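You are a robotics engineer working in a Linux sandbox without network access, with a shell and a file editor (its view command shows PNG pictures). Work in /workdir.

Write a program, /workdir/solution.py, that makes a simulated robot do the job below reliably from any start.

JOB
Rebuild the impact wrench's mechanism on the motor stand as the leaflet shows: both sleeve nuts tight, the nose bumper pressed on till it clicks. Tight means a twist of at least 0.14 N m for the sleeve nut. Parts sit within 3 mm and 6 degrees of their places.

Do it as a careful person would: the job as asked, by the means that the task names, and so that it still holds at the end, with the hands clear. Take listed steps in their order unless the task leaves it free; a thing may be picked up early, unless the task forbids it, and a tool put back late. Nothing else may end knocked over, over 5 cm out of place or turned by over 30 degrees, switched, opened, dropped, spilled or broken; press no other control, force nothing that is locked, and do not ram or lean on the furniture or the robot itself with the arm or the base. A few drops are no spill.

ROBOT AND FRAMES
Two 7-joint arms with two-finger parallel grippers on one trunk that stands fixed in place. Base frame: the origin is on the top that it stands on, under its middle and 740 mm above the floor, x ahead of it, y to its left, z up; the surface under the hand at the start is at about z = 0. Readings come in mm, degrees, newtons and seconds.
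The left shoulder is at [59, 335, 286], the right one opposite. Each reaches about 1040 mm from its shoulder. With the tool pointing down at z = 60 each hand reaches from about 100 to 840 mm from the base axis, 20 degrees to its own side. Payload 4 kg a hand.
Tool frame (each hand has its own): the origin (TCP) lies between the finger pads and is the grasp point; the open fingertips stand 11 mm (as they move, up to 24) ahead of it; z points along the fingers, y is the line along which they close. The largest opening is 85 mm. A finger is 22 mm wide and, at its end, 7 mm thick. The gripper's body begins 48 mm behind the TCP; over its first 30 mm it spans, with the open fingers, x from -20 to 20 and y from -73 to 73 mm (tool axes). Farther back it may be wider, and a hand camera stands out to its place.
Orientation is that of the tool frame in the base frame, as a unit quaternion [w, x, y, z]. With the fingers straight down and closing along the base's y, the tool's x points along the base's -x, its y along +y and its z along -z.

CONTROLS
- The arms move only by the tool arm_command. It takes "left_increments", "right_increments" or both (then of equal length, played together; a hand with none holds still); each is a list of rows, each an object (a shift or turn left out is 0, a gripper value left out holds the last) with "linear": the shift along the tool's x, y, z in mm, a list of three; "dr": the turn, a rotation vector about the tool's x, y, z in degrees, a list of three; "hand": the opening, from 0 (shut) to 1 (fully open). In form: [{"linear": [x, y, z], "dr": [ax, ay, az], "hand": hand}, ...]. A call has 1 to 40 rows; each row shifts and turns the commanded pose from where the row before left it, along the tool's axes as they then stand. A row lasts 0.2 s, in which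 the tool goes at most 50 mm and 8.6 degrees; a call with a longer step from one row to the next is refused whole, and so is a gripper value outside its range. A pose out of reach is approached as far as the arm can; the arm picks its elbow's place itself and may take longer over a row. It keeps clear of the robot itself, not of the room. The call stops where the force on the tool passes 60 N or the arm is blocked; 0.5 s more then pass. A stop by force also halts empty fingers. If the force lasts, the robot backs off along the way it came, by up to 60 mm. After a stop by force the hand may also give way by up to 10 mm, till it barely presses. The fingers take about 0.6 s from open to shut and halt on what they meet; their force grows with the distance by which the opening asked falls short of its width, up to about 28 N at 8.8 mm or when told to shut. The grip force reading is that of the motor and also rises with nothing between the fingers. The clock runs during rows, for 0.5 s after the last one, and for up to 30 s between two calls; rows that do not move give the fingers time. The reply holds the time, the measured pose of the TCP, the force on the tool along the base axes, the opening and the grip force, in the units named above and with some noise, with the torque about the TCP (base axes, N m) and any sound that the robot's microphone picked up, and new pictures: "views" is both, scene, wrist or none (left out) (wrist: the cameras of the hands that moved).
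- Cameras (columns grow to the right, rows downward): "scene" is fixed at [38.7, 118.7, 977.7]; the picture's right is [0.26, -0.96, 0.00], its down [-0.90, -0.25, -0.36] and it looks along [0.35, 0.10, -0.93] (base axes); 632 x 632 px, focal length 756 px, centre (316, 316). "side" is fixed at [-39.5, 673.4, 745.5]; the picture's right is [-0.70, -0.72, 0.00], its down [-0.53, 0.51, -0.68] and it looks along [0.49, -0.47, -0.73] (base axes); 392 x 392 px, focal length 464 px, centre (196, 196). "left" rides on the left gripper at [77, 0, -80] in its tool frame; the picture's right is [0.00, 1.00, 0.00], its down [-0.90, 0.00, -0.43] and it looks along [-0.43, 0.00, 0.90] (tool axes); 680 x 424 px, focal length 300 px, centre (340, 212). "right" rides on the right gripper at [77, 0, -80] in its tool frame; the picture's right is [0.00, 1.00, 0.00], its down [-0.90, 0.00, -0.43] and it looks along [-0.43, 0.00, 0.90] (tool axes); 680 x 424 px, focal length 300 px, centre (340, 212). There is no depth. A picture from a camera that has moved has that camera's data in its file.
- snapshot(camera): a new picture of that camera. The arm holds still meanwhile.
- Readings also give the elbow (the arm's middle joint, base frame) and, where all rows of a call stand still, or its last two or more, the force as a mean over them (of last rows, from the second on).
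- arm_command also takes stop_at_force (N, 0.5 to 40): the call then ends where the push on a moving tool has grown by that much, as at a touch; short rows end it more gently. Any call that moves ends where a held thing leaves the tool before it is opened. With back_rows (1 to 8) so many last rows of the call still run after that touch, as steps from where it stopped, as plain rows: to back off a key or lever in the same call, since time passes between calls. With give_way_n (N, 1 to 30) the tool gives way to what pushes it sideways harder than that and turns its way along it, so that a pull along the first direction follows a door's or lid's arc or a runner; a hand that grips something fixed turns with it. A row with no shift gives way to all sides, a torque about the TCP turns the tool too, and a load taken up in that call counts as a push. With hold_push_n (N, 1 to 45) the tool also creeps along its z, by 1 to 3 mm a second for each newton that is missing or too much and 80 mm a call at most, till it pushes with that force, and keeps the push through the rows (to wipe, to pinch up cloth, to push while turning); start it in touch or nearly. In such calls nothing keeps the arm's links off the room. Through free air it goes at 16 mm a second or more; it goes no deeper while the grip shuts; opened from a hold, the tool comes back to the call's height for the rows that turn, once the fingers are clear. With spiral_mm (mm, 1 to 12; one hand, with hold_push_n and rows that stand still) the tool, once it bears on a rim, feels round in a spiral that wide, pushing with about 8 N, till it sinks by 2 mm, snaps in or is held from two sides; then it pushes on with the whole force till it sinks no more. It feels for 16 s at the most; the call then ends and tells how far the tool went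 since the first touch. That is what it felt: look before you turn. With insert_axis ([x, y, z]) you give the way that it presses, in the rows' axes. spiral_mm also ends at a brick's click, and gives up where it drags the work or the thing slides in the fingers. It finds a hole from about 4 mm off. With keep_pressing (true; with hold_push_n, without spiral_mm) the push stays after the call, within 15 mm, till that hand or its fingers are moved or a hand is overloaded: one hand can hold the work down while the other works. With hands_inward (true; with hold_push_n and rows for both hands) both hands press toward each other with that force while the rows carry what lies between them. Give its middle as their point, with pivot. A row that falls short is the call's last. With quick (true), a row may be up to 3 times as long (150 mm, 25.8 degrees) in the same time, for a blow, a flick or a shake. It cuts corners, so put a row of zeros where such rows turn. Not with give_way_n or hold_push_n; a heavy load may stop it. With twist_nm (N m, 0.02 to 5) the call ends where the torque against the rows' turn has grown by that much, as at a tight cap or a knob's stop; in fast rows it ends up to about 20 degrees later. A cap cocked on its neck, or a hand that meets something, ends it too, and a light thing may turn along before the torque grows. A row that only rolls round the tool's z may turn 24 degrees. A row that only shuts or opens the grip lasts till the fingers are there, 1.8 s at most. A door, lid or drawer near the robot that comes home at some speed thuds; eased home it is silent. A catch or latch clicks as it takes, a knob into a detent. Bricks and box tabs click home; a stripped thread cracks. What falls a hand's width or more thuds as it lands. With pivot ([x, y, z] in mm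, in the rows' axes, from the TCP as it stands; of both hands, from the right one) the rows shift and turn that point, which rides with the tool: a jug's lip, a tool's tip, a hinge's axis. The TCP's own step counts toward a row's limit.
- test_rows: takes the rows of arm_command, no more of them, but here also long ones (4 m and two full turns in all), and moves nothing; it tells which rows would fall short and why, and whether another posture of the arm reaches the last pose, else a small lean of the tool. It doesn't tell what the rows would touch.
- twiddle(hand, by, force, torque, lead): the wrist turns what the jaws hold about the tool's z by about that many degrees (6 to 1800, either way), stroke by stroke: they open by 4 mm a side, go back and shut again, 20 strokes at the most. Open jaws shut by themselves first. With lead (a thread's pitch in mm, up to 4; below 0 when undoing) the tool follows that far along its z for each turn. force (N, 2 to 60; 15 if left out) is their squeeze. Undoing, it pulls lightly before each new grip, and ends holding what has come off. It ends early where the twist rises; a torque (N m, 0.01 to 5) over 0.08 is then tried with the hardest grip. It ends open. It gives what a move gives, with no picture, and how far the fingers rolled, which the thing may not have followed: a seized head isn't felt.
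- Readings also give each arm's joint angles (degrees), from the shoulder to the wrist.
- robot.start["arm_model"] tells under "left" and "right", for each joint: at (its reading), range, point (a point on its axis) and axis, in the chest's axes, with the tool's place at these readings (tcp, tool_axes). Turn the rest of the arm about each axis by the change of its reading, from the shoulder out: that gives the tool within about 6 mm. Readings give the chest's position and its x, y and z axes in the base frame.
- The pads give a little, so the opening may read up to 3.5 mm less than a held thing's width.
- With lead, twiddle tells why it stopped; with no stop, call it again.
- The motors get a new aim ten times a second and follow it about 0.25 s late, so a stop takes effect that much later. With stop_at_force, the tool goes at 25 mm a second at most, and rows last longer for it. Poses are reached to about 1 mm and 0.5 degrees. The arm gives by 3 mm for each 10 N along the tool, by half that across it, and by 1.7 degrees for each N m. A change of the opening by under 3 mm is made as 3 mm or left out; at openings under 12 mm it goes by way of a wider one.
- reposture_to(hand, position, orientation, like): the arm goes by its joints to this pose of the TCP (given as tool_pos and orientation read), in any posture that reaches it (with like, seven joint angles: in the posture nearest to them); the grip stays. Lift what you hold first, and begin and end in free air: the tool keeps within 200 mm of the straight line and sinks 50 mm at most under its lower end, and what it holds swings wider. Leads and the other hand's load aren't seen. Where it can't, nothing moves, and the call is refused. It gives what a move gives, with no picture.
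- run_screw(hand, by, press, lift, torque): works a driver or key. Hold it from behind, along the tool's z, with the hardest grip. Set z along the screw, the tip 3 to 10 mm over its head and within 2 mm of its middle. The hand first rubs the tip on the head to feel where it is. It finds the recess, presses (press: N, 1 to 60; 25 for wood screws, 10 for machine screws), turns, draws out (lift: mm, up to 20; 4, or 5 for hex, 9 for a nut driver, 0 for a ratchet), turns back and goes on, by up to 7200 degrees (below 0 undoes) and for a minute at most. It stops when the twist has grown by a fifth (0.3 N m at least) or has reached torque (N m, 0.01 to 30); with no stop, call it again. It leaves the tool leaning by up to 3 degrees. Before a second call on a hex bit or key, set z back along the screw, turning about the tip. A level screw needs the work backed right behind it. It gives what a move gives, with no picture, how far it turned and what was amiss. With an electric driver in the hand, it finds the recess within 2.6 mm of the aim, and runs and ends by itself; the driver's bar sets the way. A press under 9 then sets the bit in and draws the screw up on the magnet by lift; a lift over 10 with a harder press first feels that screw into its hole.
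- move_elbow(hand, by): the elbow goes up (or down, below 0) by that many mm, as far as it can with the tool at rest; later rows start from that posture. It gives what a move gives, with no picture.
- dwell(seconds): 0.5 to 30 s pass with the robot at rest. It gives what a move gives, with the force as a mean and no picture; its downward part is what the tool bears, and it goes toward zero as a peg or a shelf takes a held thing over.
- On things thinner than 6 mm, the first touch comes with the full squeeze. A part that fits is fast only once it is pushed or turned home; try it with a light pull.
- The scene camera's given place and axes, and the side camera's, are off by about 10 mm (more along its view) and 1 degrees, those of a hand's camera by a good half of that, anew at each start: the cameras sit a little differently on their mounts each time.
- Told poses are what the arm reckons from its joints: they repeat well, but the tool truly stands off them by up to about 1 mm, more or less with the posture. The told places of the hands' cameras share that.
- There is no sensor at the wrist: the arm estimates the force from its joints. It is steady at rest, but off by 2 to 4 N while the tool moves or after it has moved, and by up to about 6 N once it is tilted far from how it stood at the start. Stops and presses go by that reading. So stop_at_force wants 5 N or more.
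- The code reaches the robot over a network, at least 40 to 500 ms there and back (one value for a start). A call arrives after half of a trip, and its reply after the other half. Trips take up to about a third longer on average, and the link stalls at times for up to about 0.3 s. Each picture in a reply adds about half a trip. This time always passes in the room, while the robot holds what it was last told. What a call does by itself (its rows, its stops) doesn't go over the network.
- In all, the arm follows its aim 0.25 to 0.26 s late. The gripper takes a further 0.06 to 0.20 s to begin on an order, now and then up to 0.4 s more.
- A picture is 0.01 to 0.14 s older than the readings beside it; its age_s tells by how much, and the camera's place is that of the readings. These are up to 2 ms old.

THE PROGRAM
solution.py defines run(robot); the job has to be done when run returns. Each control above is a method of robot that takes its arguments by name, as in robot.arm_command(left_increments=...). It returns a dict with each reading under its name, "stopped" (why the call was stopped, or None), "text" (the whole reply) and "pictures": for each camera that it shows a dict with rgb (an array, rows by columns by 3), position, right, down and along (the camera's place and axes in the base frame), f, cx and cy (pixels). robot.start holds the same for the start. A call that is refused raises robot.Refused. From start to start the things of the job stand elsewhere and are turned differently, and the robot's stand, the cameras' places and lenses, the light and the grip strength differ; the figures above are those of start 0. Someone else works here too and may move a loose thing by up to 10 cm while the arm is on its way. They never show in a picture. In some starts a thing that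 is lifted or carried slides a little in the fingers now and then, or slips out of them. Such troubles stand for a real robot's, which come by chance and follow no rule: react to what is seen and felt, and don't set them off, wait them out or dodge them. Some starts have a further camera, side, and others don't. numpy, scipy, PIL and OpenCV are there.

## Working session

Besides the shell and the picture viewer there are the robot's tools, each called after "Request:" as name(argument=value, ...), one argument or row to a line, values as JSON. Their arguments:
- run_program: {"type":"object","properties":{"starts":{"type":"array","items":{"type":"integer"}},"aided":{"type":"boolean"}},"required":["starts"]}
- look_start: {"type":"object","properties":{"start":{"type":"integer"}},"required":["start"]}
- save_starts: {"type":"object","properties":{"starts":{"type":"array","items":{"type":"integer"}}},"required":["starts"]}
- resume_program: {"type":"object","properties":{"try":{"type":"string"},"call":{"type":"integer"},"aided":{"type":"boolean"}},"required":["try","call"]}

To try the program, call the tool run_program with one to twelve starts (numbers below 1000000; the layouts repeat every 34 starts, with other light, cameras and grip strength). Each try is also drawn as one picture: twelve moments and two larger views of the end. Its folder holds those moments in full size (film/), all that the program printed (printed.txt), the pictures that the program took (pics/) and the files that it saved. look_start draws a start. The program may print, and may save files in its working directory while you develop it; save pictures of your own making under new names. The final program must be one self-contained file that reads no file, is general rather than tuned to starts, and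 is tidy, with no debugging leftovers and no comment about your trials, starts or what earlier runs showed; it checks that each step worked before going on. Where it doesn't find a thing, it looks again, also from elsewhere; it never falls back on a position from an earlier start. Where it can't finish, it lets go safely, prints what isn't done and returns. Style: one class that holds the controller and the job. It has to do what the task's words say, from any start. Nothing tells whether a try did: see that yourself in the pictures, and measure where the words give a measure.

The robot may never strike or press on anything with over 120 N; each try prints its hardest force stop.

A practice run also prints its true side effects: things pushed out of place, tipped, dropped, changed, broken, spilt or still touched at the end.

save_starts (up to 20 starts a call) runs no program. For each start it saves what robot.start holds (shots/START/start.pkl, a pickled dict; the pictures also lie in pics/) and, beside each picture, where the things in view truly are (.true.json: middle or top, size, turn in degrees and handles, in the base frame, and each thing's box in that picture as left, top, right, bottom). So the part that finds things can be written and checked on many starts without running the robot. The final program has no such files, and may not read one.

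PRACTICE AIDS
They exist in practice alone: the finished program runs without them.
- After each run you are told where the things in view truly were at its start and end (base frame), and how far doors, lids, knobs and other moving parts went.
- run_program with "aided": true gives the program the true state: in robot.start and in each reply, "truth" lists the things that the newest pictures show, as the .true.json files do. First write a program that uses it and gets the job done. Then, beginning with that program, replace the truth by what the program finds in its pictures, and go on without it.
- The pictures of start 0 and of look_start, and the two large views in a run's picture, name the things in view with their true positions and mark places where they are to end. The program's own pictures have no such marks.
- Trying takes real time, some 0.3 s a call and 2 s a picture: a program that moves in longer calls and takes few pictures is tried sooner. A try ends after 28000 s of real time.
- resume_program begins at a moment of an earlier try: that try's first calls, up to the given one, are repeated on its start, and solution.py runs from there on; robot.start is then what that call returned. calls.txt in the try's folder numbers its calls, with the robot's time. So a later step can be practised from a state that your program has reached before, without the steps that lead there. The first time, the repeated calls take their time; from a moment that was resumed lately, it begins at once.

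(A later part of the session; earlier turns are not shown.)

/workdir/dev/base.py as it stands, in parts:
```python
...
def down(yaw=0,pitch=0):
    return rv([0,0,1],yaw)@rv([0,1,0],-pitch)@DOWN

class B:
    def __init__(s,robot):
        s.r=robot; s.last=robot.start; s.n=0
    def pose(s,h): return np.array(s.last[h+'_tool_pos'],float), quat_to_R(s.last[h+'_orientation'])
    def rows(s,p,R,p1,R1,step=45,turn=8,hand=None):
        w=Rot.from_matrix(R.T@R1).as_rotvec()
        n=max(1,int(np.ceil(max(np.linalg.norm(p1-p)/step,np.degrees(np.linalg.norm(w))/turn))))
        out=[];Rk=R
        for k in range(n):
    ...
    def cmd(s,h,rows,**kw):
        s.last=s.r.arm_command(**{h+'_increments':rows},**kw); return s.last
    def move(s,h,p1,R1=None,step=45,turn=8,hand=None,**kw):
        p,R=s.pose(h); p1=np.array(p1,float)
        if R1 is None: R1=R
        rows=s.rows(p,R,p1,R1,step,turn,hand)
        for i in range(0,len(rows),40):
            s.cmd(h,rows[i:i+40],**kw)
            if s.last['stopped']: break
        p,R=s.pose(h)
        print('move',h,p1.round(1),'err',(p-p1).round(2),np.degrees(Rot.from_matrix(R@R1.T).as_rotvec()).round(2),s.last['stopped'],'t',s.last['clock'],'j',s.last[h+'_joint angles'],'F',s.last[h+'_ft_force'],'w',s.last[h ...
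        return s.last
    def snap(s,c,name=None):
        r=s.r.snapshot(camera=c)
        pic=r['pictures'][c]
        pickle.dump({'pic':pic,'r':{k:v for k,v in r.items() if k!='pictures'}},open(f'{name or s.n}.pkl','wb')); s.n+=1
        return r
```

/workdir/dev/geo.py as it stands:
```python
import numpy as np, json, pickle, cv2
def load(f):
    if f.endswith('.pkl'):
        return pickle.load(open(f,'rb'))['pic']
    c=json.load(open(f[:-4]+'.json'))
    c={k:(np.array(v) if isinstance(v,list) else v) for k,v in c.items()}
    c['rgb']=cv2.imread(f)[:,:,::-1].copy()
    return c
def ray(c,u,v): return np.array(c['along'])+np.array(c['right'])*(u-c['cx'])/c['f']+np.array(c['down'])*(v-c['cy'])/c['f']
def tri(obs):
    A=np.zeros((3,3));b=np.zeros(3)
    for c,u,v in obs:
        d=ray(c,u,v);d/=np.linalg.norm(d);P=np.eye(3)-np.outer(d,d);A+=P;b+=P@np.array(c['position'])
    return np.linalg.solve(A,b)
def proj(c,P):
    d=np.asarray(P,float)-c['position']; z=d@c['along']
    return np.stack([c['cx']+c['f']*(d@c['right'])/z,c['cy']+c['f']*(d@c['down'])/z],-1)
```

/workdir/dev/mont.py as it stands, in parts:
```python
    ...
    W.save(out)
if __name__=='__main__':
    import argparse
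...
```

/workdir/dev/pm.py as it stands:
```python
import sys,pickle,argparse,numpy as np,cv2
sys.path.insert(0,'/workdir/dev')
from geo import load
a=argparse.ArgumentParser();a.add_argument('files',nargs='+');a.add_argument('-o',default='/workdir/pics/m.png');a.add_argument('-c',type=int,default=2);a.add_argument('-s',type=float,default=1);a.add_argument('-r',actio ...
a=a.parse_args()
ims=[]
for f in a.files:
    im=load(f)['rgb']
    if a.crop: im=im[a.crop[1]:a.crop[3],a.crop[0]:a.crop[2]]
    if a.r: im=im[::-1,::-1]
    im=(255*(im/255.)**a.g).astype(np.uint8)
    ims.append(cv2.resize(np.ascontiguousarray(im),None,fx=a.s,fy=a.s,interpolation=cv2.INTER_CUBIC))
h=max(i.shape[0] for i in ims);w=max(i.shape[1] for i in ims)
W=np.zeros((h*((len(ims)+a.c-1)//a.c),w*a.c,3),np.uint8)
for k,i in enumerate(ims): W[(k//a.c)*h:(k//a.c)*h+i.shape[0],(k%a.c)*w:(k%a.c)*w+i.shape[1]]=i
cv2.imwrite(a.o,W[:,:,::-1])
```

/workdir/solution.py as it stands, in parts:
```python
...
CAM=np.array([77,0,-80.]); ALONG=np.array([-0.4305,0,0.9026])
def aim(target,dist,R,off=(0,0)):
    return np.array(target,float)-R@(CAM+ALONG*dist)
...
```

View /workdir/pics/m.png

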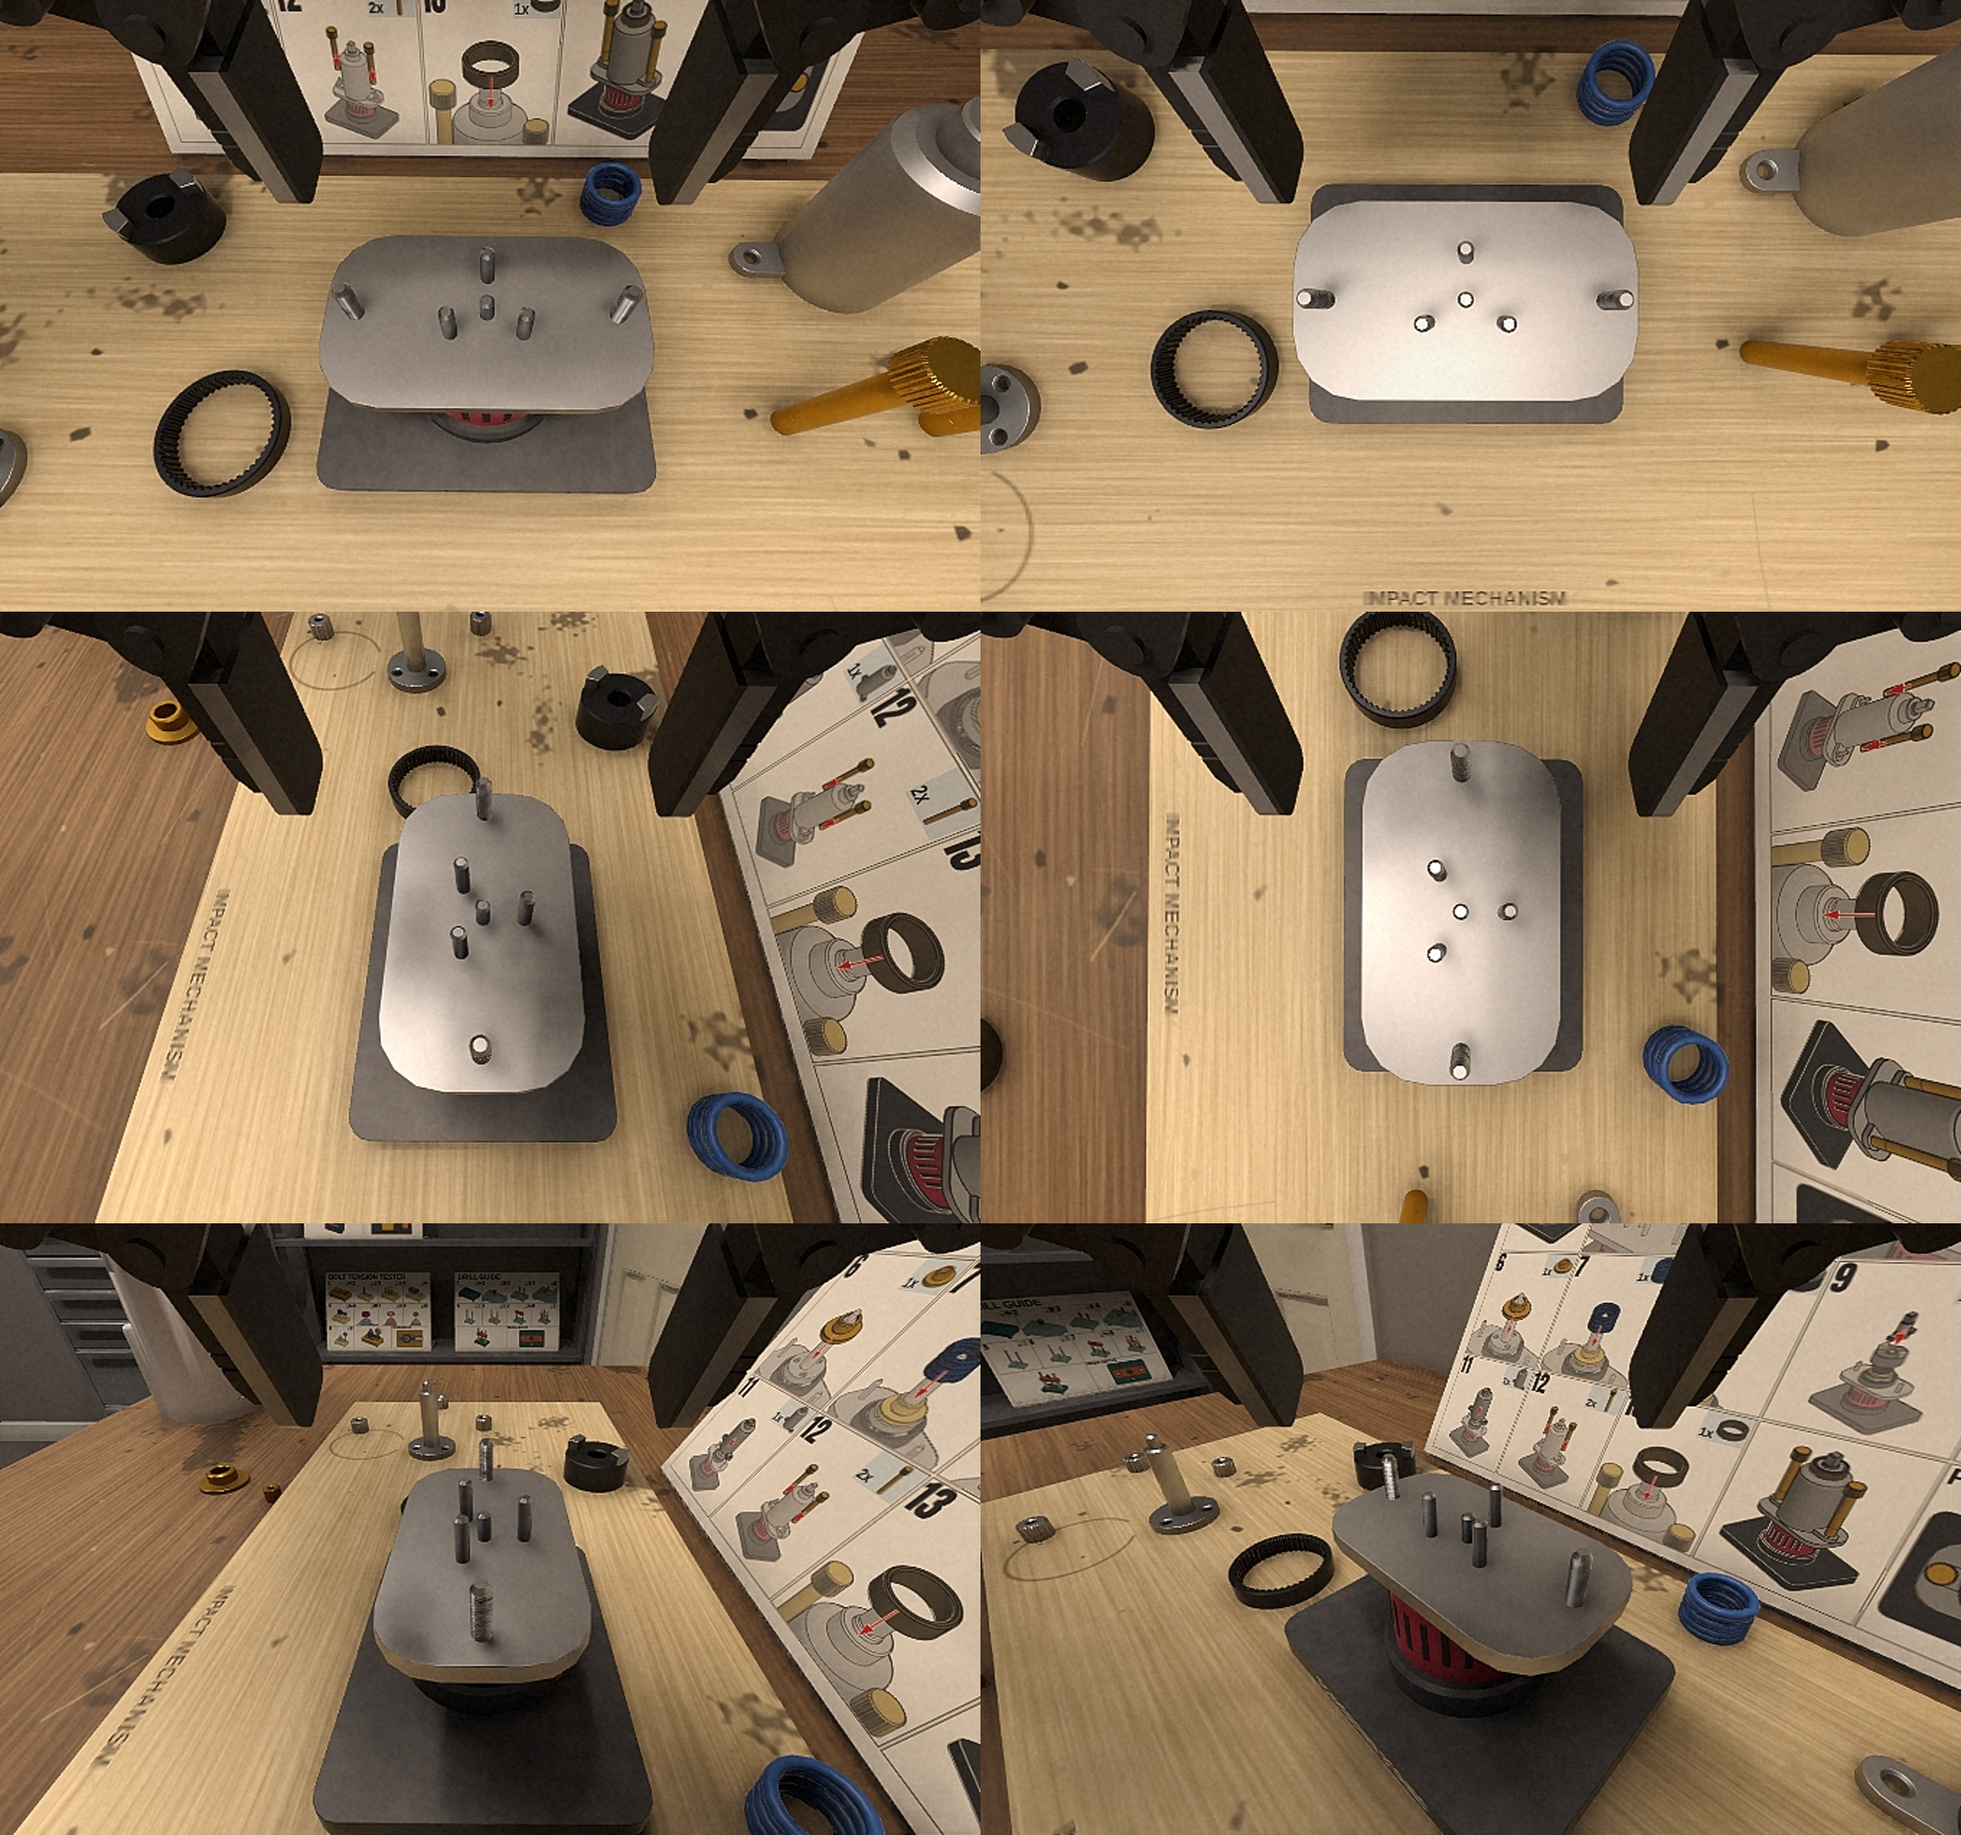

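```bash
cd /workdir; cat > dev/ba.py <<'EOF'
import numpy as np, cv2, glob, pickle, sys, itertools
from scipy.spatial.transform import Rotation as Rot
from scipy.optimize import least_squares
from scipy.sparse import lil_matrix
sys.path.insert(0,'/workdir/dev')
from geo import load
def Rc(c):
    M=np.stack([c['right'],c['down'],c['along']],1); U,_,V=np.linalg.svd(M); return U@V
def tracks(pics,maxgap=None):
    sift=cv2.SIFT_create(3000,contrastThreshold=0.012,enable_precise_upscale=True)
    F=[]
    for c in pics:
        g=cv2.cvtColor(c['rgb'],cv2.COLOR_RGB2GRAY)
        m=np.full(g.shape,255,np.uint8); m[262:,:250]=0; m[262:,430:]=0
        k,d=sift.detectAndCompute(g,m); d=np.sqrt(d/d.sum(1,keepdims=True))
        F.append((np.array([p.pt for p in k]),d))
    par={}
    def find(a):
        while par.setdefault(a,a)!=a: a=par[a]
        return a
    for i,j in itertools.combinations(range(len(pics)),2):
        if np.linalg.norm(pics[i]['position']-pics[j]['position'])>450: continue
        S=F[i][1]@F[j][1].T; b=S.argmax(1); s=np.sort(S,1); d1=np.sqrt(np.maximum(2-2*s[:,-1],0)); d2=np.sqrt(np.maximum(2-2*s[:,-2],1e-9))
        ok=(d1<0.75*d2)&(S.argmax(0)[b]==np.arange(len(b)))
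        a=np.nonzero(ok)[0]; b=b[ok]
        if len(a)<12: continue
        E,m=cv2.findFundamentalMat(F[i][0][a],F[j][0][b],cv2.FM_RANSAC,1.0,0.999)
        if m is None or m.sum()<10: continue
        for x,y in zip(a[m[:,0]>0],b[m[:,0]>0]):
            par[find((i,x))]=find((j,y))
    G={}
    for n in list(par): G.setdefault(find(n),[]).append(n)
    T=[]
    for g in G.values():
        if len(set(i for i,_ in g))==len(g) and len(g)>=3: T.append([(i,F[i][0][k]) for i,k in g])
    return T
def solve(pics,T,free_pose=True,verbose=True):
    R0=np.array([Rc(c) for c in pics]); P0=np.array([c['position'] for c in pics]); n=len(pics)
    X=[];T2=[]
    for t in T:
        A=np.zeros((3,3));b=np.zeros(3);D=[]
        for i,uv in t:
            d=R0[i]@np.array([(uv[0]-340)/300.4,(uv[1]-212)/300.4,1]);d/=np.linalg.norm(d);M=np.eye(3)-np.outer(d,d);A+=M;b+=M@P0[i];D.append(d)
        if np.linalg.eigvalsh(A)[0]<0.02: continue
        x=np.linalg.solve(A,b)
        e=[np.linalg.norm(np.cross(x-P0[i],d))/np.linalg.norm(x-P0[i]) for (i,_),d in zip(t,D)]
        if max(e)<0.08 and -30<x[2]<400: X.append(x);T2.append(t)
    X=np.array(X); I=np.array([i for t in T2 for i,_ in t]); J=np.array([j for j,t in enumerate(T2) for _ in t]); UV=np.array([uv for t in T2 for _,uv in t])
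    ng=11
    def cams(p):
        g=p[:ng]; e=p[ng:ng+6*n].reshape(n,6)
        R=R0@Rot.from_rotvec(g[3:6]/1000).as_matrix(); P=P0+R0@g[:3]
        R=Rot.from_rotvec(e[:,3:]/1000).as_matrix()@R; P=P+e[:,:3]
        return R,P,g,e
    def res(p):
        R,P,g,e=cams(p); X=p[ng+6*n:].reshape(-1,3)
        q=np.einsum('nij,ni->nj',R[I],X[J]-P[I]); xy=q[:,:2]/q[:,2:]; r2=(xy**2).sum(1,keepdims=True)
        uv=xy*(300.4+g[6])*(1+g[7]/1000*r2+g[10]/1000*r2**2)+[340+g[8],212+g[9]]
        w=0.3 if free_pose else 100
        return np.concatenate([(uv-UV).ravel(),(e*[w/.5,w/.5,w/.5,w/1,w/1,w/1]).ravel()])
    p=np.concatenate([np.zeros(ng+6*n),X.ravel()])
    S=lil_matrix((2*len(I)+6*n,len(p)),dtype=int); r=np.arange(len(I))
    for k in range(2):
        S[2*r+k,:ng]=1
        for m in range(6): S[2*r+k,ng+6*I+m]=1
        for m in range(3): S[2*r+k,ng+6*n+3*J+m]=1
    for k in range(6*n): S[2*len(I)+k,ng+k]=1
    from scipy.optimize._numdiff import approx_derivative,group_columns
    import scipy.sparse as sp, scipy.sparse.linalg as sla
    S=S.tocsr(); gr=group_columns(S)
    for it in range(25):
        r=res(p); Jm=approx_derivative(res,p,method='2-point',abs_step=1e-4,sparsity=(S,gr))
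        e=np.linalg.norm(r[:2*len(I)].reshape(-1,2),axis=1); sc=max(0.5,8*0.6**it)
        w=np.concatenate([np.repeat(1/(1+(e/sc)**2),2),np.ones(6*n)])
        H=(Jm.T@sp.diags(w)@Jm+1e-6*sp.eye(len(p))).tocsc()
        p=p-sla.spsolve(H,Jm.T@(w*r),permc_spec='MMD_AT_PLUS_A')
    R,P,g,ee=cams(p); X=p[ng+6*n:].reshape(-1,3)
    if verbose:
        print('pts',len(X),'obs',len(I),'med err',np.median(e).round(3),'g',g.round(2)); 
        h,b=np.histogram(X[:,2],np.arange(-10,25,.5)); print([(float(x),int(y)) for x,y in zip(b,h) if y>len(X)/60])
    return R,P,g,ee,X,np.bincount(I,minlength=n)
if __name__=='__main__':
    fs=sys.argv[1:]; pics=[load(f) for f in fs]
    T=tracks(pics)
    R,P,g,e,X,cnt=solve(pics,T)
    np.set_printoptions(suppress=True,linewidth=150)
    for f,x,c in zip(fs,e,cnt): print(f,x.round(2),c)
    for f,c,r,p in zip(fs,pics,R,P):
        pickle.dump({'R':r,'P':p,'g':g},open(f+'.cam','wb'))
EOF
cd runs/005*; time python3 ../../dev/ba.py calL*.pkl stand*.pkl;  python3 ../../dev/ba.py calR*.pkl
```

```text
pts 495 obs 2200 med err 0.17 g [-1.38 -2.    3.54  0.45  0.13 -3.41  0.86 -0.2  -0.45 -0.27  0.38]
[(0.0, 23), (0.5, 20), (1.0, 10), (11.0, 15), (11.5, 43), (12.0, 141), (12.5, 66), (13.0, 13)]
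calL0.pkl [ 0.42 -0.14  0.32  0.53 -1.29 -0.68] 137
calL1.pkl [ 0.13  0.06 -0.03 -0.58  0.5   0.13] 159
calL2.pkl [-0.22  0.19 -0.24  0.52 -0.06  0.5 ] 183
calL3.pkl [ 0.05 -0.25 -0.05  0.25 -0.12  0.4 ] 217
calL4.pkl [ 0.25 -0.34  0.27 -0.35 -0.14  1.1 ] 182
calL5.pkl [ 0.26  0.14  0.38 -0.52 -0.48 -0.02] 133
calL6.pkl [-0.22  0.21 -0.15  0.12  0.3  -0.11] 134
calL7.pkl [ 0.07  0.02  0.15 -0.11 -0.16 -0.17] 259
calL8.pkl [ 0.2  -0.11  0.21 -0.46 -0.33 -1.28] 119
stand10.pkl [-0.14 -0.25 -0.11 -0.35 -0.34  0.34] 89
stand11.pkl [ 0.13  0.07 -0.1  -0.52  0.85  0.14] 92
stand12.pkl [-0.33 -0.15 -0.19 -0.18 -0.17  0.34] 144
stand13.pkl [-0.04  0.46 -0.2   0.26  0.17  0.83] 110
stand14.pkl [ 0.12  0.37  0.05 -0.    0.3  -0.45] 92
stand15.pkl [-0.2  -0.21  0.04  0.1   0.24 -0.16] 54
stand9.pkl [-0.47 -0.08 -0.33  0.4   0.33 -0.29] 96
pts 297 obs 1109 med err 0.169 g [ 4.52  5.15 10.15  2.76 -1.56  2.67  0.03 -5.95 -0.59  0.04  2.43]
[(-1.0, 6), (-0.5, 17), (0.0, 38), (0.5, 20), (1.0, 8), (11.0, 8), (11.5, 34), (12.0, 72), (12.5, 24), (13.0, 8)]
calR0.pkl [-0.03  0.18  0.37 -0.27  0.07  0.51] 128
calR1.pkl [-0.17  0.33 -0.43  0.02  0.47 -0.59] 146
calR2.pkl [-0.04 -0.18 -0.06  0.15 -0.05 -0.96] 129
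calR3.pkl [-0.07  0.04 -0.01 -0.54 -0.15 -0.16] 165
calR4.pkl [ 0.48 -0.09  0.15  1.03 -0.22 -0.22] 120
calR5.pkl [0.01 0.31 0.   0.65 0.24 0.55] 57
calR6.pkl [-0.51 -0.13 -0.25 -0.51  0.48  0.36] 107
calR7.pkl [ 0.33 -0.27  0.12 -0.08 -1.04 -0.26] 158
calR8.pkl [ 0.   -0.19  0.11 -0.03 -0.09  0.16] 99
real	0m5.684s
user	0m8.490s
sys	0m0.383s
```

```bash
cd /workdir; python3 - <<'EOF'
s=open('dev/base.py').read()
s=s.replace("        print('move'","        log('move'").replace("class B:","LOG=open('log.txt','w')\ndef log(*a): print(*a,file=LOG,flush=True)\nCAM=np.array([77,0,-80.]); ALONG=np.array([-0.4305,0,0.9026])\ndef aim(target,dist,R): return np.array(target,float)-R@(CAM+ALONG*dist)\nclass B:")
s+='''
    def show(s,h,tag=''):
        l=s.last; log('  ',tag,l['clock'],l[h+'_tool_pos'],l[h+'_orientation'],'F',l[h+'_ft_force'],'T',l[h+'_wrist_torque'],'w',l[h+'_width'],l[h+'_gripper_force'],l['stopped'])
    def grip(s,h,w,n=1):
        s.cmd(h,[{'hand':w/85.}]*n); s.show(h,'grip')
'''
open('dev/base.py','w').write(s)
EOF
cat > dev/e3.py <<'EOF'
def run(robot):
    b=B(robot); h='left'
    b.move('right',[350,-330,330],down(-30))
    b.move(h,[270,30,200],down(0))
    for i in range(3):
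        b.cmd(h,[{}]); b.show(h,'hold')
    b.move(h,[270,30,60],down(0))
    for i in range(3):
        b.cmd(h,[{}]); b.show(h,'hold')
    for d in (0.2,0.2,0.2,-0.2,-0.2,0.5,-0.5):
        b.cmd(h,[{'linear':[d,0,0]}]); b.show(h,f'x{d}')
    for w in (85,70,55,40,25,10,0):
        b.grip(h,w)
        b.move(h,[270,30,42 if w<80 else 30],down(0))
        b.cmd(h,[{'linear':[0,0,1.]}]*20,stop_at_force=6); b.show(h,'touch')
        if w==85: log(b.last['text'])
        b.cmd(h,[{}]*3); b.show(h,'hold')
        for i in range(3):
            b.cmd(h,[{'linear':[0,0,1.]},{},{}]); b.show(h,'+1')
        for i in range(3):
            b.cmd(h,[{'linear':[0,0,-2.]},{},{}]); b.show(h,'-2')
        b.move(h,[270,30,55],down(0))
    b.move(h,[330,130,260],down(0))
    b.snap(h,'closed')
    b.move('right',[330,-230,330],down(-90))
    R=down(-90,-90)
    b.move('right',aim([330,130,360],330,R),R); b.snap('right','g0')
    b.move('right',aim([330,130,270],190,R),R); b.snap('right','g1')
    b.move(h,[330,130,260],down(90))
    k=2
    for w in (0,20,40,60,85):
        b.grip(h,w); b.snap('right',f'g{k}'); b.snap('left',f'own{w}'); k+=1
    b.move('right',aim([330,130,360],330,R),R); b.snap('right','g7')
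    b.move(h,[330,130,260],down(0)); b.snap('right','g8')
    b.move('right',[330,-230,330],down(-90))
    k=0
    for yaw,pitch,d in ((0,0,330),(0,-25,300),(-45,-10,260),(-90,0,300),(-135,-10,250),(-180,0,300),(-90,20,280),(-90,-25,240),(0,10,250)):
        R=down(yaw,pitch)
        b.move('right',aim([340,-220,12],d+40,R),R); b.snap('right',f'calR{k}'); k+=1
EOF
cat dev/base.py dev/e3.py > solution.py
```

```text
(no output)
```

Request:
run_program(
  starts=[9],
)

```text
start 9: the program ran to its end; ended at 179 s after 139 calls; force stops 0; side effects: none; picture: runs/006_start9/film.png
truly, at the start (base frame, mm): motor stand middle [381.0, -36.0, 57.0], turned -90.0 degrees; sun gear middle [213.0, 126.0, 6.0], turned 112.0 degrees; planet gear middle [375.0, 243.0, 18.0], turned 112.0 degrees; planet gear middle [327.0, 304.0, 18.0], turned 127.0 degrees; planet gear middle [255.0, 236.0, 18.0], turned -123.0 degrees; ring gear middle [350.0, 83.0, 18.0], turned 96.0 degrees; cam shaft middle [330.0, 192.0, 43.0], turned -122.0 degrees; spring seat middle [161.0, 152.0, 7.0], turned 85.0 degrees; hammer spring middle [484.0, -105.0, 23.0], turned 36.0 degrees; impact hammer middle [464.0, 141.0, 26.0], turned -42.0 degrees; square drive anvil middle [355.0, -366.0, 37.0], turned 24.0 degrees; bronze bushing middle [303.0, -389.0, 18.0], turned 66.0 degrees; hammer case middle [446.0, -226.0, 60.0], turned -90.0 degrees; sleeve nut middle [358.0, -176.0, 55.0], turned -90.0 degrees; sleeve nut middle [358.0, -246.0, 55.0], turned -90.0 degrees; nose bumper middle [123.0, -108.0, 7.0], turned 117.0 degrees
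truly, at the end (base frame, mm): motor stand middle [381.0, -36.0, 57.0], turned -90.0 degrees; sun gear middle [213.0, 126.0, 6.0], turned 112.0 degrees; planet gear middle [375.0, 243.0, 18.0], turned 112.0 degrees; planet gear middle [327.0, 304.0, 18.0], turned 127.0 degrees; planet gear middle [255.0, 236.0, 18.0], turned -123.0 degrees; ring gear middle [350.0, 83.0, 18.0], turned 96.0 degrees; cam shaft middle [330.0, 192.0, 43.0], turned -122.0 degrees; spring seat middle [161.0, 152.0, 7.0], turned 85.0 degrees; hammer spring middle [484.0, -105.0, 23.0], turned 36.0 degrees; impact hammer middle [464.0, 141.0, 26.0], turned -42.0 degrees; square drive anvil middle [355.0, -366.0, 37.0], turned 24.0 degrees; bronze bushing middle [303.0, -389.0, 18.0], turned 66.0 degrees; hammer case middle [446.0, -226.0, 60.0], turned -90.0 degrees; sleeve nut middle [358.0, -176.0, 55.0], turned -90.0 degrees; sleeve nut middle [358.0, -246.0, 55.0], turned -90.0 degrees; nose bumper middle [123.0, -108.0, 7.0], turned 117.0 degrees
```

```bash
cd /workdir/runs/006*; grep -v '^move' log.txt | cut -c1-170 | sed 's/T \[[^]]*\]//' | head -100;  python3 ../../dev/pm.py g{0,1,2,6,7,8}.pkl -c 2 -s 1.4 -g 0.6
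```

```text
   hold 5.9 [270.2, 29.9, 199.8] [0.0, 0.0, 1.0, 0.001] F [-0.2, -0.1, -0.4]  w 85.1 0.0 None
   hold 6.8 [270.2, 29.9, 199.8] [0.0, 0.0, 1.0, 0.001] F [-0.1, -0.2, -0.1]  w 85.1 0.1 None
   hold 7.6 [270.2, 29.9, 199.8] [0.0, 0.0, 1.0, 0.001] F [-0.1, -0.2, -0.4]  w 85.1 0.0 None
   hold 10.0 [270.1, 30.4, 60.1] [0.0, 0.0, 1.0, 0.001] F [-0.2, -0.8, -0.1]  w 85.1 0.0 None
   hold 10.8 [270.1, 30.3, 60.1] [0.0, 0.0, 1.0, 0.001] F [-0.4, -0.9, -0.2]  w 85.1 0.1 None
   hold 11.7 [270.1, 30.3, 60.1] [0.0, 0.0, 1.0, 0.001] F [-0.3, -0.9, -0.3]  w 85.1 0.1 None
   x0.2 12.6 [270.1, 30.3, 60.1] [0.0, 0.0, 1.0, 0.001] F [-0.4, -0.8, -0.2]  w 85.1 0.1 None
   x0.2 13.4 [270.1, 30.3, 60.1] [0.0, 0.0, 1.0, 0.001] F [-0.4, -0.9, -0.1]  w 85.1 0.1 None
   x0.2 14.3 [270.1, 30.3, 60.1] [0.0, 0.0, 1.0, 0.001] F [-0.3, -0.8, -0.1]  w 85.1 0.1 None
   x-0.2 15.2 [270.1, 30.3, 60.1] [0.0, 0.0, 1.0, 0.001] F [-0.3, -1.0, -0.2]  w 85.1 0.0 None
   x-0.2 16.0 [270.1, 30.3, 60.1] [0.0, 0.0, 1.0, 0.001] F [-0.5, -0.8, -0.2]  w 85.1 0.1 None
   x0.5 16.9 [270.1, 30.3, 60.1] [0.0, 0.0, 1.0, 0.001] F [-0.4, -0.9, -0.1]  w 85.1 0.0 None
   x-0.5 17.8 [270.1, 30.3, 60.1] [0.0, 0.0, 1.0, 0.001] F [-0.4, -0.9, -0.2]  w 85.1 0.2 None
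   grip 18.6 [270.1, 30.3, 60.1] [0.0, 0.0, 1.0, 0.001] F [-0.3, -0.8, -0.1]  w 85.1 0.0 None
   touch 22.4 [269.9, 29.2, 22.9] [-0.001, 0.0, 1.0, 0.0] F [-0.9, -1.3, 2.0]  w 85.1 0.1 stopped in row 11 (left hand): the force on the tool changed
clock: 22.4
left_tool_pos: [269.9, 29.2, 22.9]
left_orientation: [-0.001, 0.0, 1.0, 0.0]
left_ft_force: [-0.9, -1.3, 2.0]
left_wrist_torque: [0.15, 0.07, 0.03]
left_width: 85.1
left_gripper_force: 0.1
left_joint angles: [33.4, 41.1, -30.2, 120.9, 42.7, 29.0, 84.0]
left_elbow: [292.0, 184.0, 605.0]
right_tool_pos: [349.8, -329.4, 330.4]
right_orientation: [-0.001, 0.259, 0.966, 0.001]
right_ft_force: [0.6, -0.9, 0.2]
right_wrist_torque: [0.21, 0.12, 0.03]
right_width: 85.1
right_gripper_force: 0.0
right_joint angles: [-6.9, -2.2, -6.2, 104.4, -0.4, 77.8, 150.7]
right_elbow: [42.0, -332.9, 706.0]
left joints allow a turn about the tool's z of: [120.0, -360.0]
chest position: [0.1, -0.1, 285.8]
chest axes: [[1.0, 0.0, 0.0], [0.0, 1.0, 0.0], [0.0, 0.0, 1.0]]
stopped in row 11 (left hand): the force on the tool changed by as much as was asked; the commanded pose now lies on the row's line, as far along as the tool got
   hold 23.7 [270.1, 29.1, 23.0] [-0.001, -0.001, 1.0, -0.001] F [-0.8, -0.9, 1.6]  w 85.1 0.0 None
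   +1 25.0 [270.1, 29.1, 22.9] [-0.001, -0.001, 1.0, 0.0] F [-0.8, -1.5, 3.2]  w 85.1 0.3 None
   +1 26.2 [270.1, 29.0, 22.8] [0.0, -0.001, 1.0, 0.0] F [-1.1, -1.0, 6.0]  w 85.1 0.4 None
   +1 27.5 [270.1, 29.0, 22.8] [0.0, -0.001, 1.0, 0.0] F [-1.3, -0.5, 8.6]  w 85.6 0.3 None
   -2 28.8 [270.1, 29.0, 22.8] [-0.001, -0.001, 1.0, 0.0] F [-1.0, -1.3, 3.8]  w 85.1 0.3 None
   -2 30.1 [270.2, 29.1, 23.8] [-0.001, 0.0, 1.0, -0.002] F [-0.7, -1.0, 0.2]  w 85.1 0.1 None
   -2 31.3 [270.2, 28.8, 26.1] [-0.001, 0.0, 1.0, -0.002] F [-0.2, -1.3, -0.2]  w 85.1 0.1 None
   grip 33.5 [269.3, 30.4, 55.0] [-0.001, 0.0, 1.0, -0.002] F [-0.2, 0.1, -0.5]  w 70.4 0.2 None
   touch 38.5 [270.9, 29.8, 28.6] [0.002, 0.0, 1.0, 0.003] F [-0.2, 1.2, 2.1]  w 70.4 0.1 stopped in row 18 (left hand): the force on the tool change
   hold 39.8 [270.9, 29.7, 28.6] [0.002, 0.0, 1.0, 0.003] F [-0.1, 1.2, 2.2]  w 70.4 0.1 None
   +1 41.1 [270.8, 30.0, 28.4] [0.002, -0.001, 1.0, 0.002] F [0.1, 0.1, 3.4]  w 70.7 0.4 None
   +1 42.4 [270.8, 29.9, 28.2] [0.002, 0.0, 1.0, 0.002] F [-0.3, 0.1, 5.6]  w 70.7 1.2 None
   +1 44.1 [270.5, 29.5, 29.4] [0.001, 0.0, 1.0, 0.001] F [-0.8, 0.9, 11.3]  w 66.4 5.8 None
   -2 46.0 [270.2, 30.8, 28.5] [0.0, 0.0, 1.0, 0.001] F [-0.2, -0.2, 3.9]  w 70.1 0.2 None
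   -2 47.2 [270.4, 29.6, 29.1] [0.001, 0.0, 1.0, 0.001] F [0.1, -0.3, -0.5]  w 70.1 0.0 None
   -2 48.5 [270.5, 29.7, 31.4] [0.001, 0.0, 1.0, 0.001] F [-0.1, -0.3, -1.9]  w 70.1 0.1 None
   grip 50.4 [269.8, 30.3, 54.9] [0.001, 0.0, 1.0, 0.0] F [1.4, -0.9, -0.9]  w 54.7 0.1 None
   touch 54.6 [270.6, 29.9, 32.3] [0.001, 0.0, 1.0, 0.0] F [-0.3, -0.5, 1.4]  w 54.7 0.1 stopped in row 13 (left hand): the force on the tool changed 
   hold 55.8 [270.5, 29.9, 32.3] [0.001, 0.0, 1.0, 0.0] F [0.2, -0.5, 1.0]  w 54.7 0.0 None
   +1 57.1 [270.6, 29.8, 32.3] [0.001, 0.0, 1.0, 0.0] F [0.0, -0.4, 3.3]  w 54.7 0.3 None
   +1 58.4 [270.6, 29.8, 32.2] [0.001, 0.0, 1.0, 0.001] F [-0.4, 0.2, 5.9]  w 55.2 0.8 None
   +1 59.6 [270.6, 29.6, 32.1] [0.001, 0.0, 1.0, 0.001] F [-0.6, 0.1, 8.5]  w 55.7 1.1 None
   -2 60.9 [270.6, 29.8, 32.2] [0.001, 0.0, 1.0, 0.0] F [-0.3, 0.0, 4.1]  w 54.7 0.3 None
   -2 62.2 [270.3, 30.0, 32.9] [0.001, 0.0, 1.0, 0.0] F [0.2, -1.1, 0.8]  w 54.7 0.1 None
   -2 63.4 [270.3, 29.8, 35.3] [0.001, 0.0, 1.0, 0.0] F [0.1, -1.3, 0.4]  w 54.7 0.0 None
   grip 65.6 [269.6, 30.5, 54.6] [0.002, 0.0, 1.0, 0.0] F [-0.4, -2.1, -0.2]  w 40.0 0.0 None
   touch 69.5 [269.9, 29.6, 34.9] [-0.004, 0.0, 1.0, 0.002] F [-0.5, -0.9, 0.8]  w 39.7 0.0 stopped in row 12 (left hand): the force on the tool chan
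   hold 70.7 [270.1, 29.4, 34.9] [-0.004, 0.0, 1.0, 0.002] F [-0.5, -0.8, 0.6]  w 39.7 0.0 None
   +1 72.0 [270.1, 29.5, 34.8] [-0.003, 0.0, 1.0, 0.001] F [-0.8, -0.7, 2.1]  w 40.0 0.0 None
   +1 73.2 [270.0, 29.4, 34.7] [-0.003, 0.0, 1.0, 0.001] F [-1.0, -0.6, 4.8]  w 40.0 0.4 None
   +1 74.5 [270.0, 29.3, 34.6] [-0.002, 0.0, 1.0, 0.002] F [-1.4, -0.1, 7.3]  w 40.3 0.8 None
   -2 75.8 [270.0, 29.6, 34.8] [-0.003, 0.0, 1.0, 0.001] F [0.0, -2.1, 2.5]  w 40.0 1.0 None
   -2 77.1 [270.3, 29.5, 35.6] [-0.003, 0.0, 1.0, 0.002] F [-0.1, -1.7, -0.7]  w 40.0 0.1 None
   -2 78.3 [270.3, 29.5, 37.7] [-0.003, 0.0, 1.0, 0.002] F [0.0, -1.7, -1.6]  w 40.0 0.0 None
   grip 80.5 [269.7, 30.8, 54.7] [0.002, 0.0, 1.0, -0.001] F [1.4, -2.9, -1.5]  w 24.8 0.0 None
   touch 83.9 [270.0, 29.3, 36.3] [-0.004, 0.0, 1.0, 0.002] F [-0.9, -0.5, 0.9]  w 24.8 0.0 stopped in row 9 (left hand): the force on the tool chang
   hold 85.2 [270.1, 29.2, 36.3] [-0.004, 0.0, 1.0, 0.002] F [-0.9, -0.7, 0.7]  w 24.8 0.1 None
   +1 86.4 [270.1, 29.2, 36.2] [-0.003, 0.0, 1.0, 0.002] F [-1.0, -0.2, 2.6]  w 24.8 0.0 None
   +1 87.7 [270.0, 29.2, 36.2] [-0.003, 0.0, 1.0, 0.002] F [-1.4, 0.0, 5.2]  w 24.8 0.1 None
   +1 89.0 [270.0, 29.2, 36.1] [-0.001, 0.0, 1.0, 0.001] F [-1.9, 0.3, 8.0]  w 24.8 0.1 None
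   -2 90.3 [270.0, 29.2, 36.1] [-0.002, 0.0, 1.0, 0.001] F [-1.1, -0.6, 3.4]  w 24.8 0.0 None
   -2 91.5 [269.8, 29.0, 37.1] [-0.002, 0.0, 1.0, 0.001] F [-0.6, -0.5, 0.3]  w 24.8 0.0 None
   -2 92.8 [270.5, 29.5, 39.4] [-0.002, 0.0, 1.0, 0.001] F [-0.8, -0.7, -0.5]  w 24.8 0.1 None
   grip 94.9 [269.3, 30.1, 54.3] [-0.001, 0.0, 1.0, 0.0] F [0.1, -1.5, -0.3]  w 9.6 0.0 None
   touch 98.3 [269.7, 30.2, 36.5] [-0.001, 0.0, 1.0, 0.0] F [0.3, -0.7, 1.5]  w 9.6 0.1 stopped in row 9 (left hand): the force on the tool changed b
   hold 99.6 [269.7, 30.2, 36.5] [-0.001, 0.0, 1.0, 0.0] F [0.2, -0.6, 1.1]  w 9.6 0.0 None
   +1 100.9 [269.7, 30.1, 36.4] [-0.001, 0.0, 1.0, 0.0] F [0.1, -0.3, 3.6]  w 9.6 0.1 None
   +1 102.2 [269.7, 30.1, 36.4] [-0.001, 0.0, 1.0, 0.0] F [-0.3, 0.2, 6.1]  w 9.6 0.1 None
   +1 103.5 [269.7, 30.1, 36.4] [0.0, 0.0, 1.0, 0.0] F [-0.5, 0.8, 8.7]  w 9.6 0.2 None
   -2 104.7 [269.7, 30.1, 36.4] [-0.001, 0.0, 1.0, 0.0] F [0.1, -0.3, 3.8]  w 9.6 0.1 None
   -2 106.0 [269.8, 29.9, 37.4] [-0.001, 0.0, 1.0, 0.0] F [0.6, -0.5, -0.1]  w 9.6 0.1 None
   -2 107.3 [269.8, 30.0, 39.6] [-0.001, 0.0, 1.0, 0.0] F [0.0, -0.1, -1.0]  w 9.6 0.0 None
   grip 109.2 [270.3, 29.8, 54.9] [0.004, 0.0, 1.0, 0.001] F [-0.9, -1.7, -0.1]  w 0.0 19.7 None
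   touch 112.7 [269.6, 29.8, 36.0] [-0.001, 0.0, 1.0, 0.0] F [-0.9, -0.1, 0.6]  w 0.0 14.1 stopped in row 10 (left hand): the force on the tool chan
   hold 113.9 [269.7, 29.8, 36.0] [-0.001, 0.0, 1.0, 0.0] F [-0.9, -0.2, 0.3]  w 0.0 15.6 None
   +1 115.2 [269.7, 29.8, 36.0] [-0.001, 0.0, 1.0, 0.0] F [-1.1, 0.2, 2.7]  w 0.0 14.3 None
   +1 116.5 [269.7, 29.8, 35.9] [0.0, 0.0, 1.0, 0.0] F [-1.7, 0.6, 5.2]  w 0.0 14.5 None
   +1 117.8 [269.7, 29.8, 35.9] [0.0, 0.0, 1.0, 0.0] F [-2.0, 1.3, 7.9]  w 0.0 14.3 None
   -2 119.0 [269.7, 29.8, 36.0] [-0.001, 0.0, 1.0, 0.0] F [-1.4, 0.4, 3.0]  w 0.0 14.4 None
   -2 120.3 [269.7, 29.9, 37.0] [-0.001, 0.0, 1.0, 0.0] F [-0.8, -0.6, 0.2]  w 0.0 19.3 None
   -2 121.6 [269.6, 29.9, 38.8] [-0.001, 0.0, 1.0, 0.0] F [-0.5, -0.9, -0.5]  w 0.0 19.4 None
   grip 138.5 [330.4, 130.3, 259.6] [0.002, 0.708, -0.706, 0.001] F [0.1, -2.0, -0.7]  w 0.0 19.4 None
   grip 140.1 [330.4, 130.3, 259.6] [0.002, 0.708, -0.706, 0.001] F [0.1, -2.1, -0.6]  w 20.0 0.2 None
   grip 141.9 [330.4, 130.3, 259.6] [0.002, 0.708, -0.706, 0.001] F [0.0, -2.0, -0.5]  w 40.0 0.0 None
```

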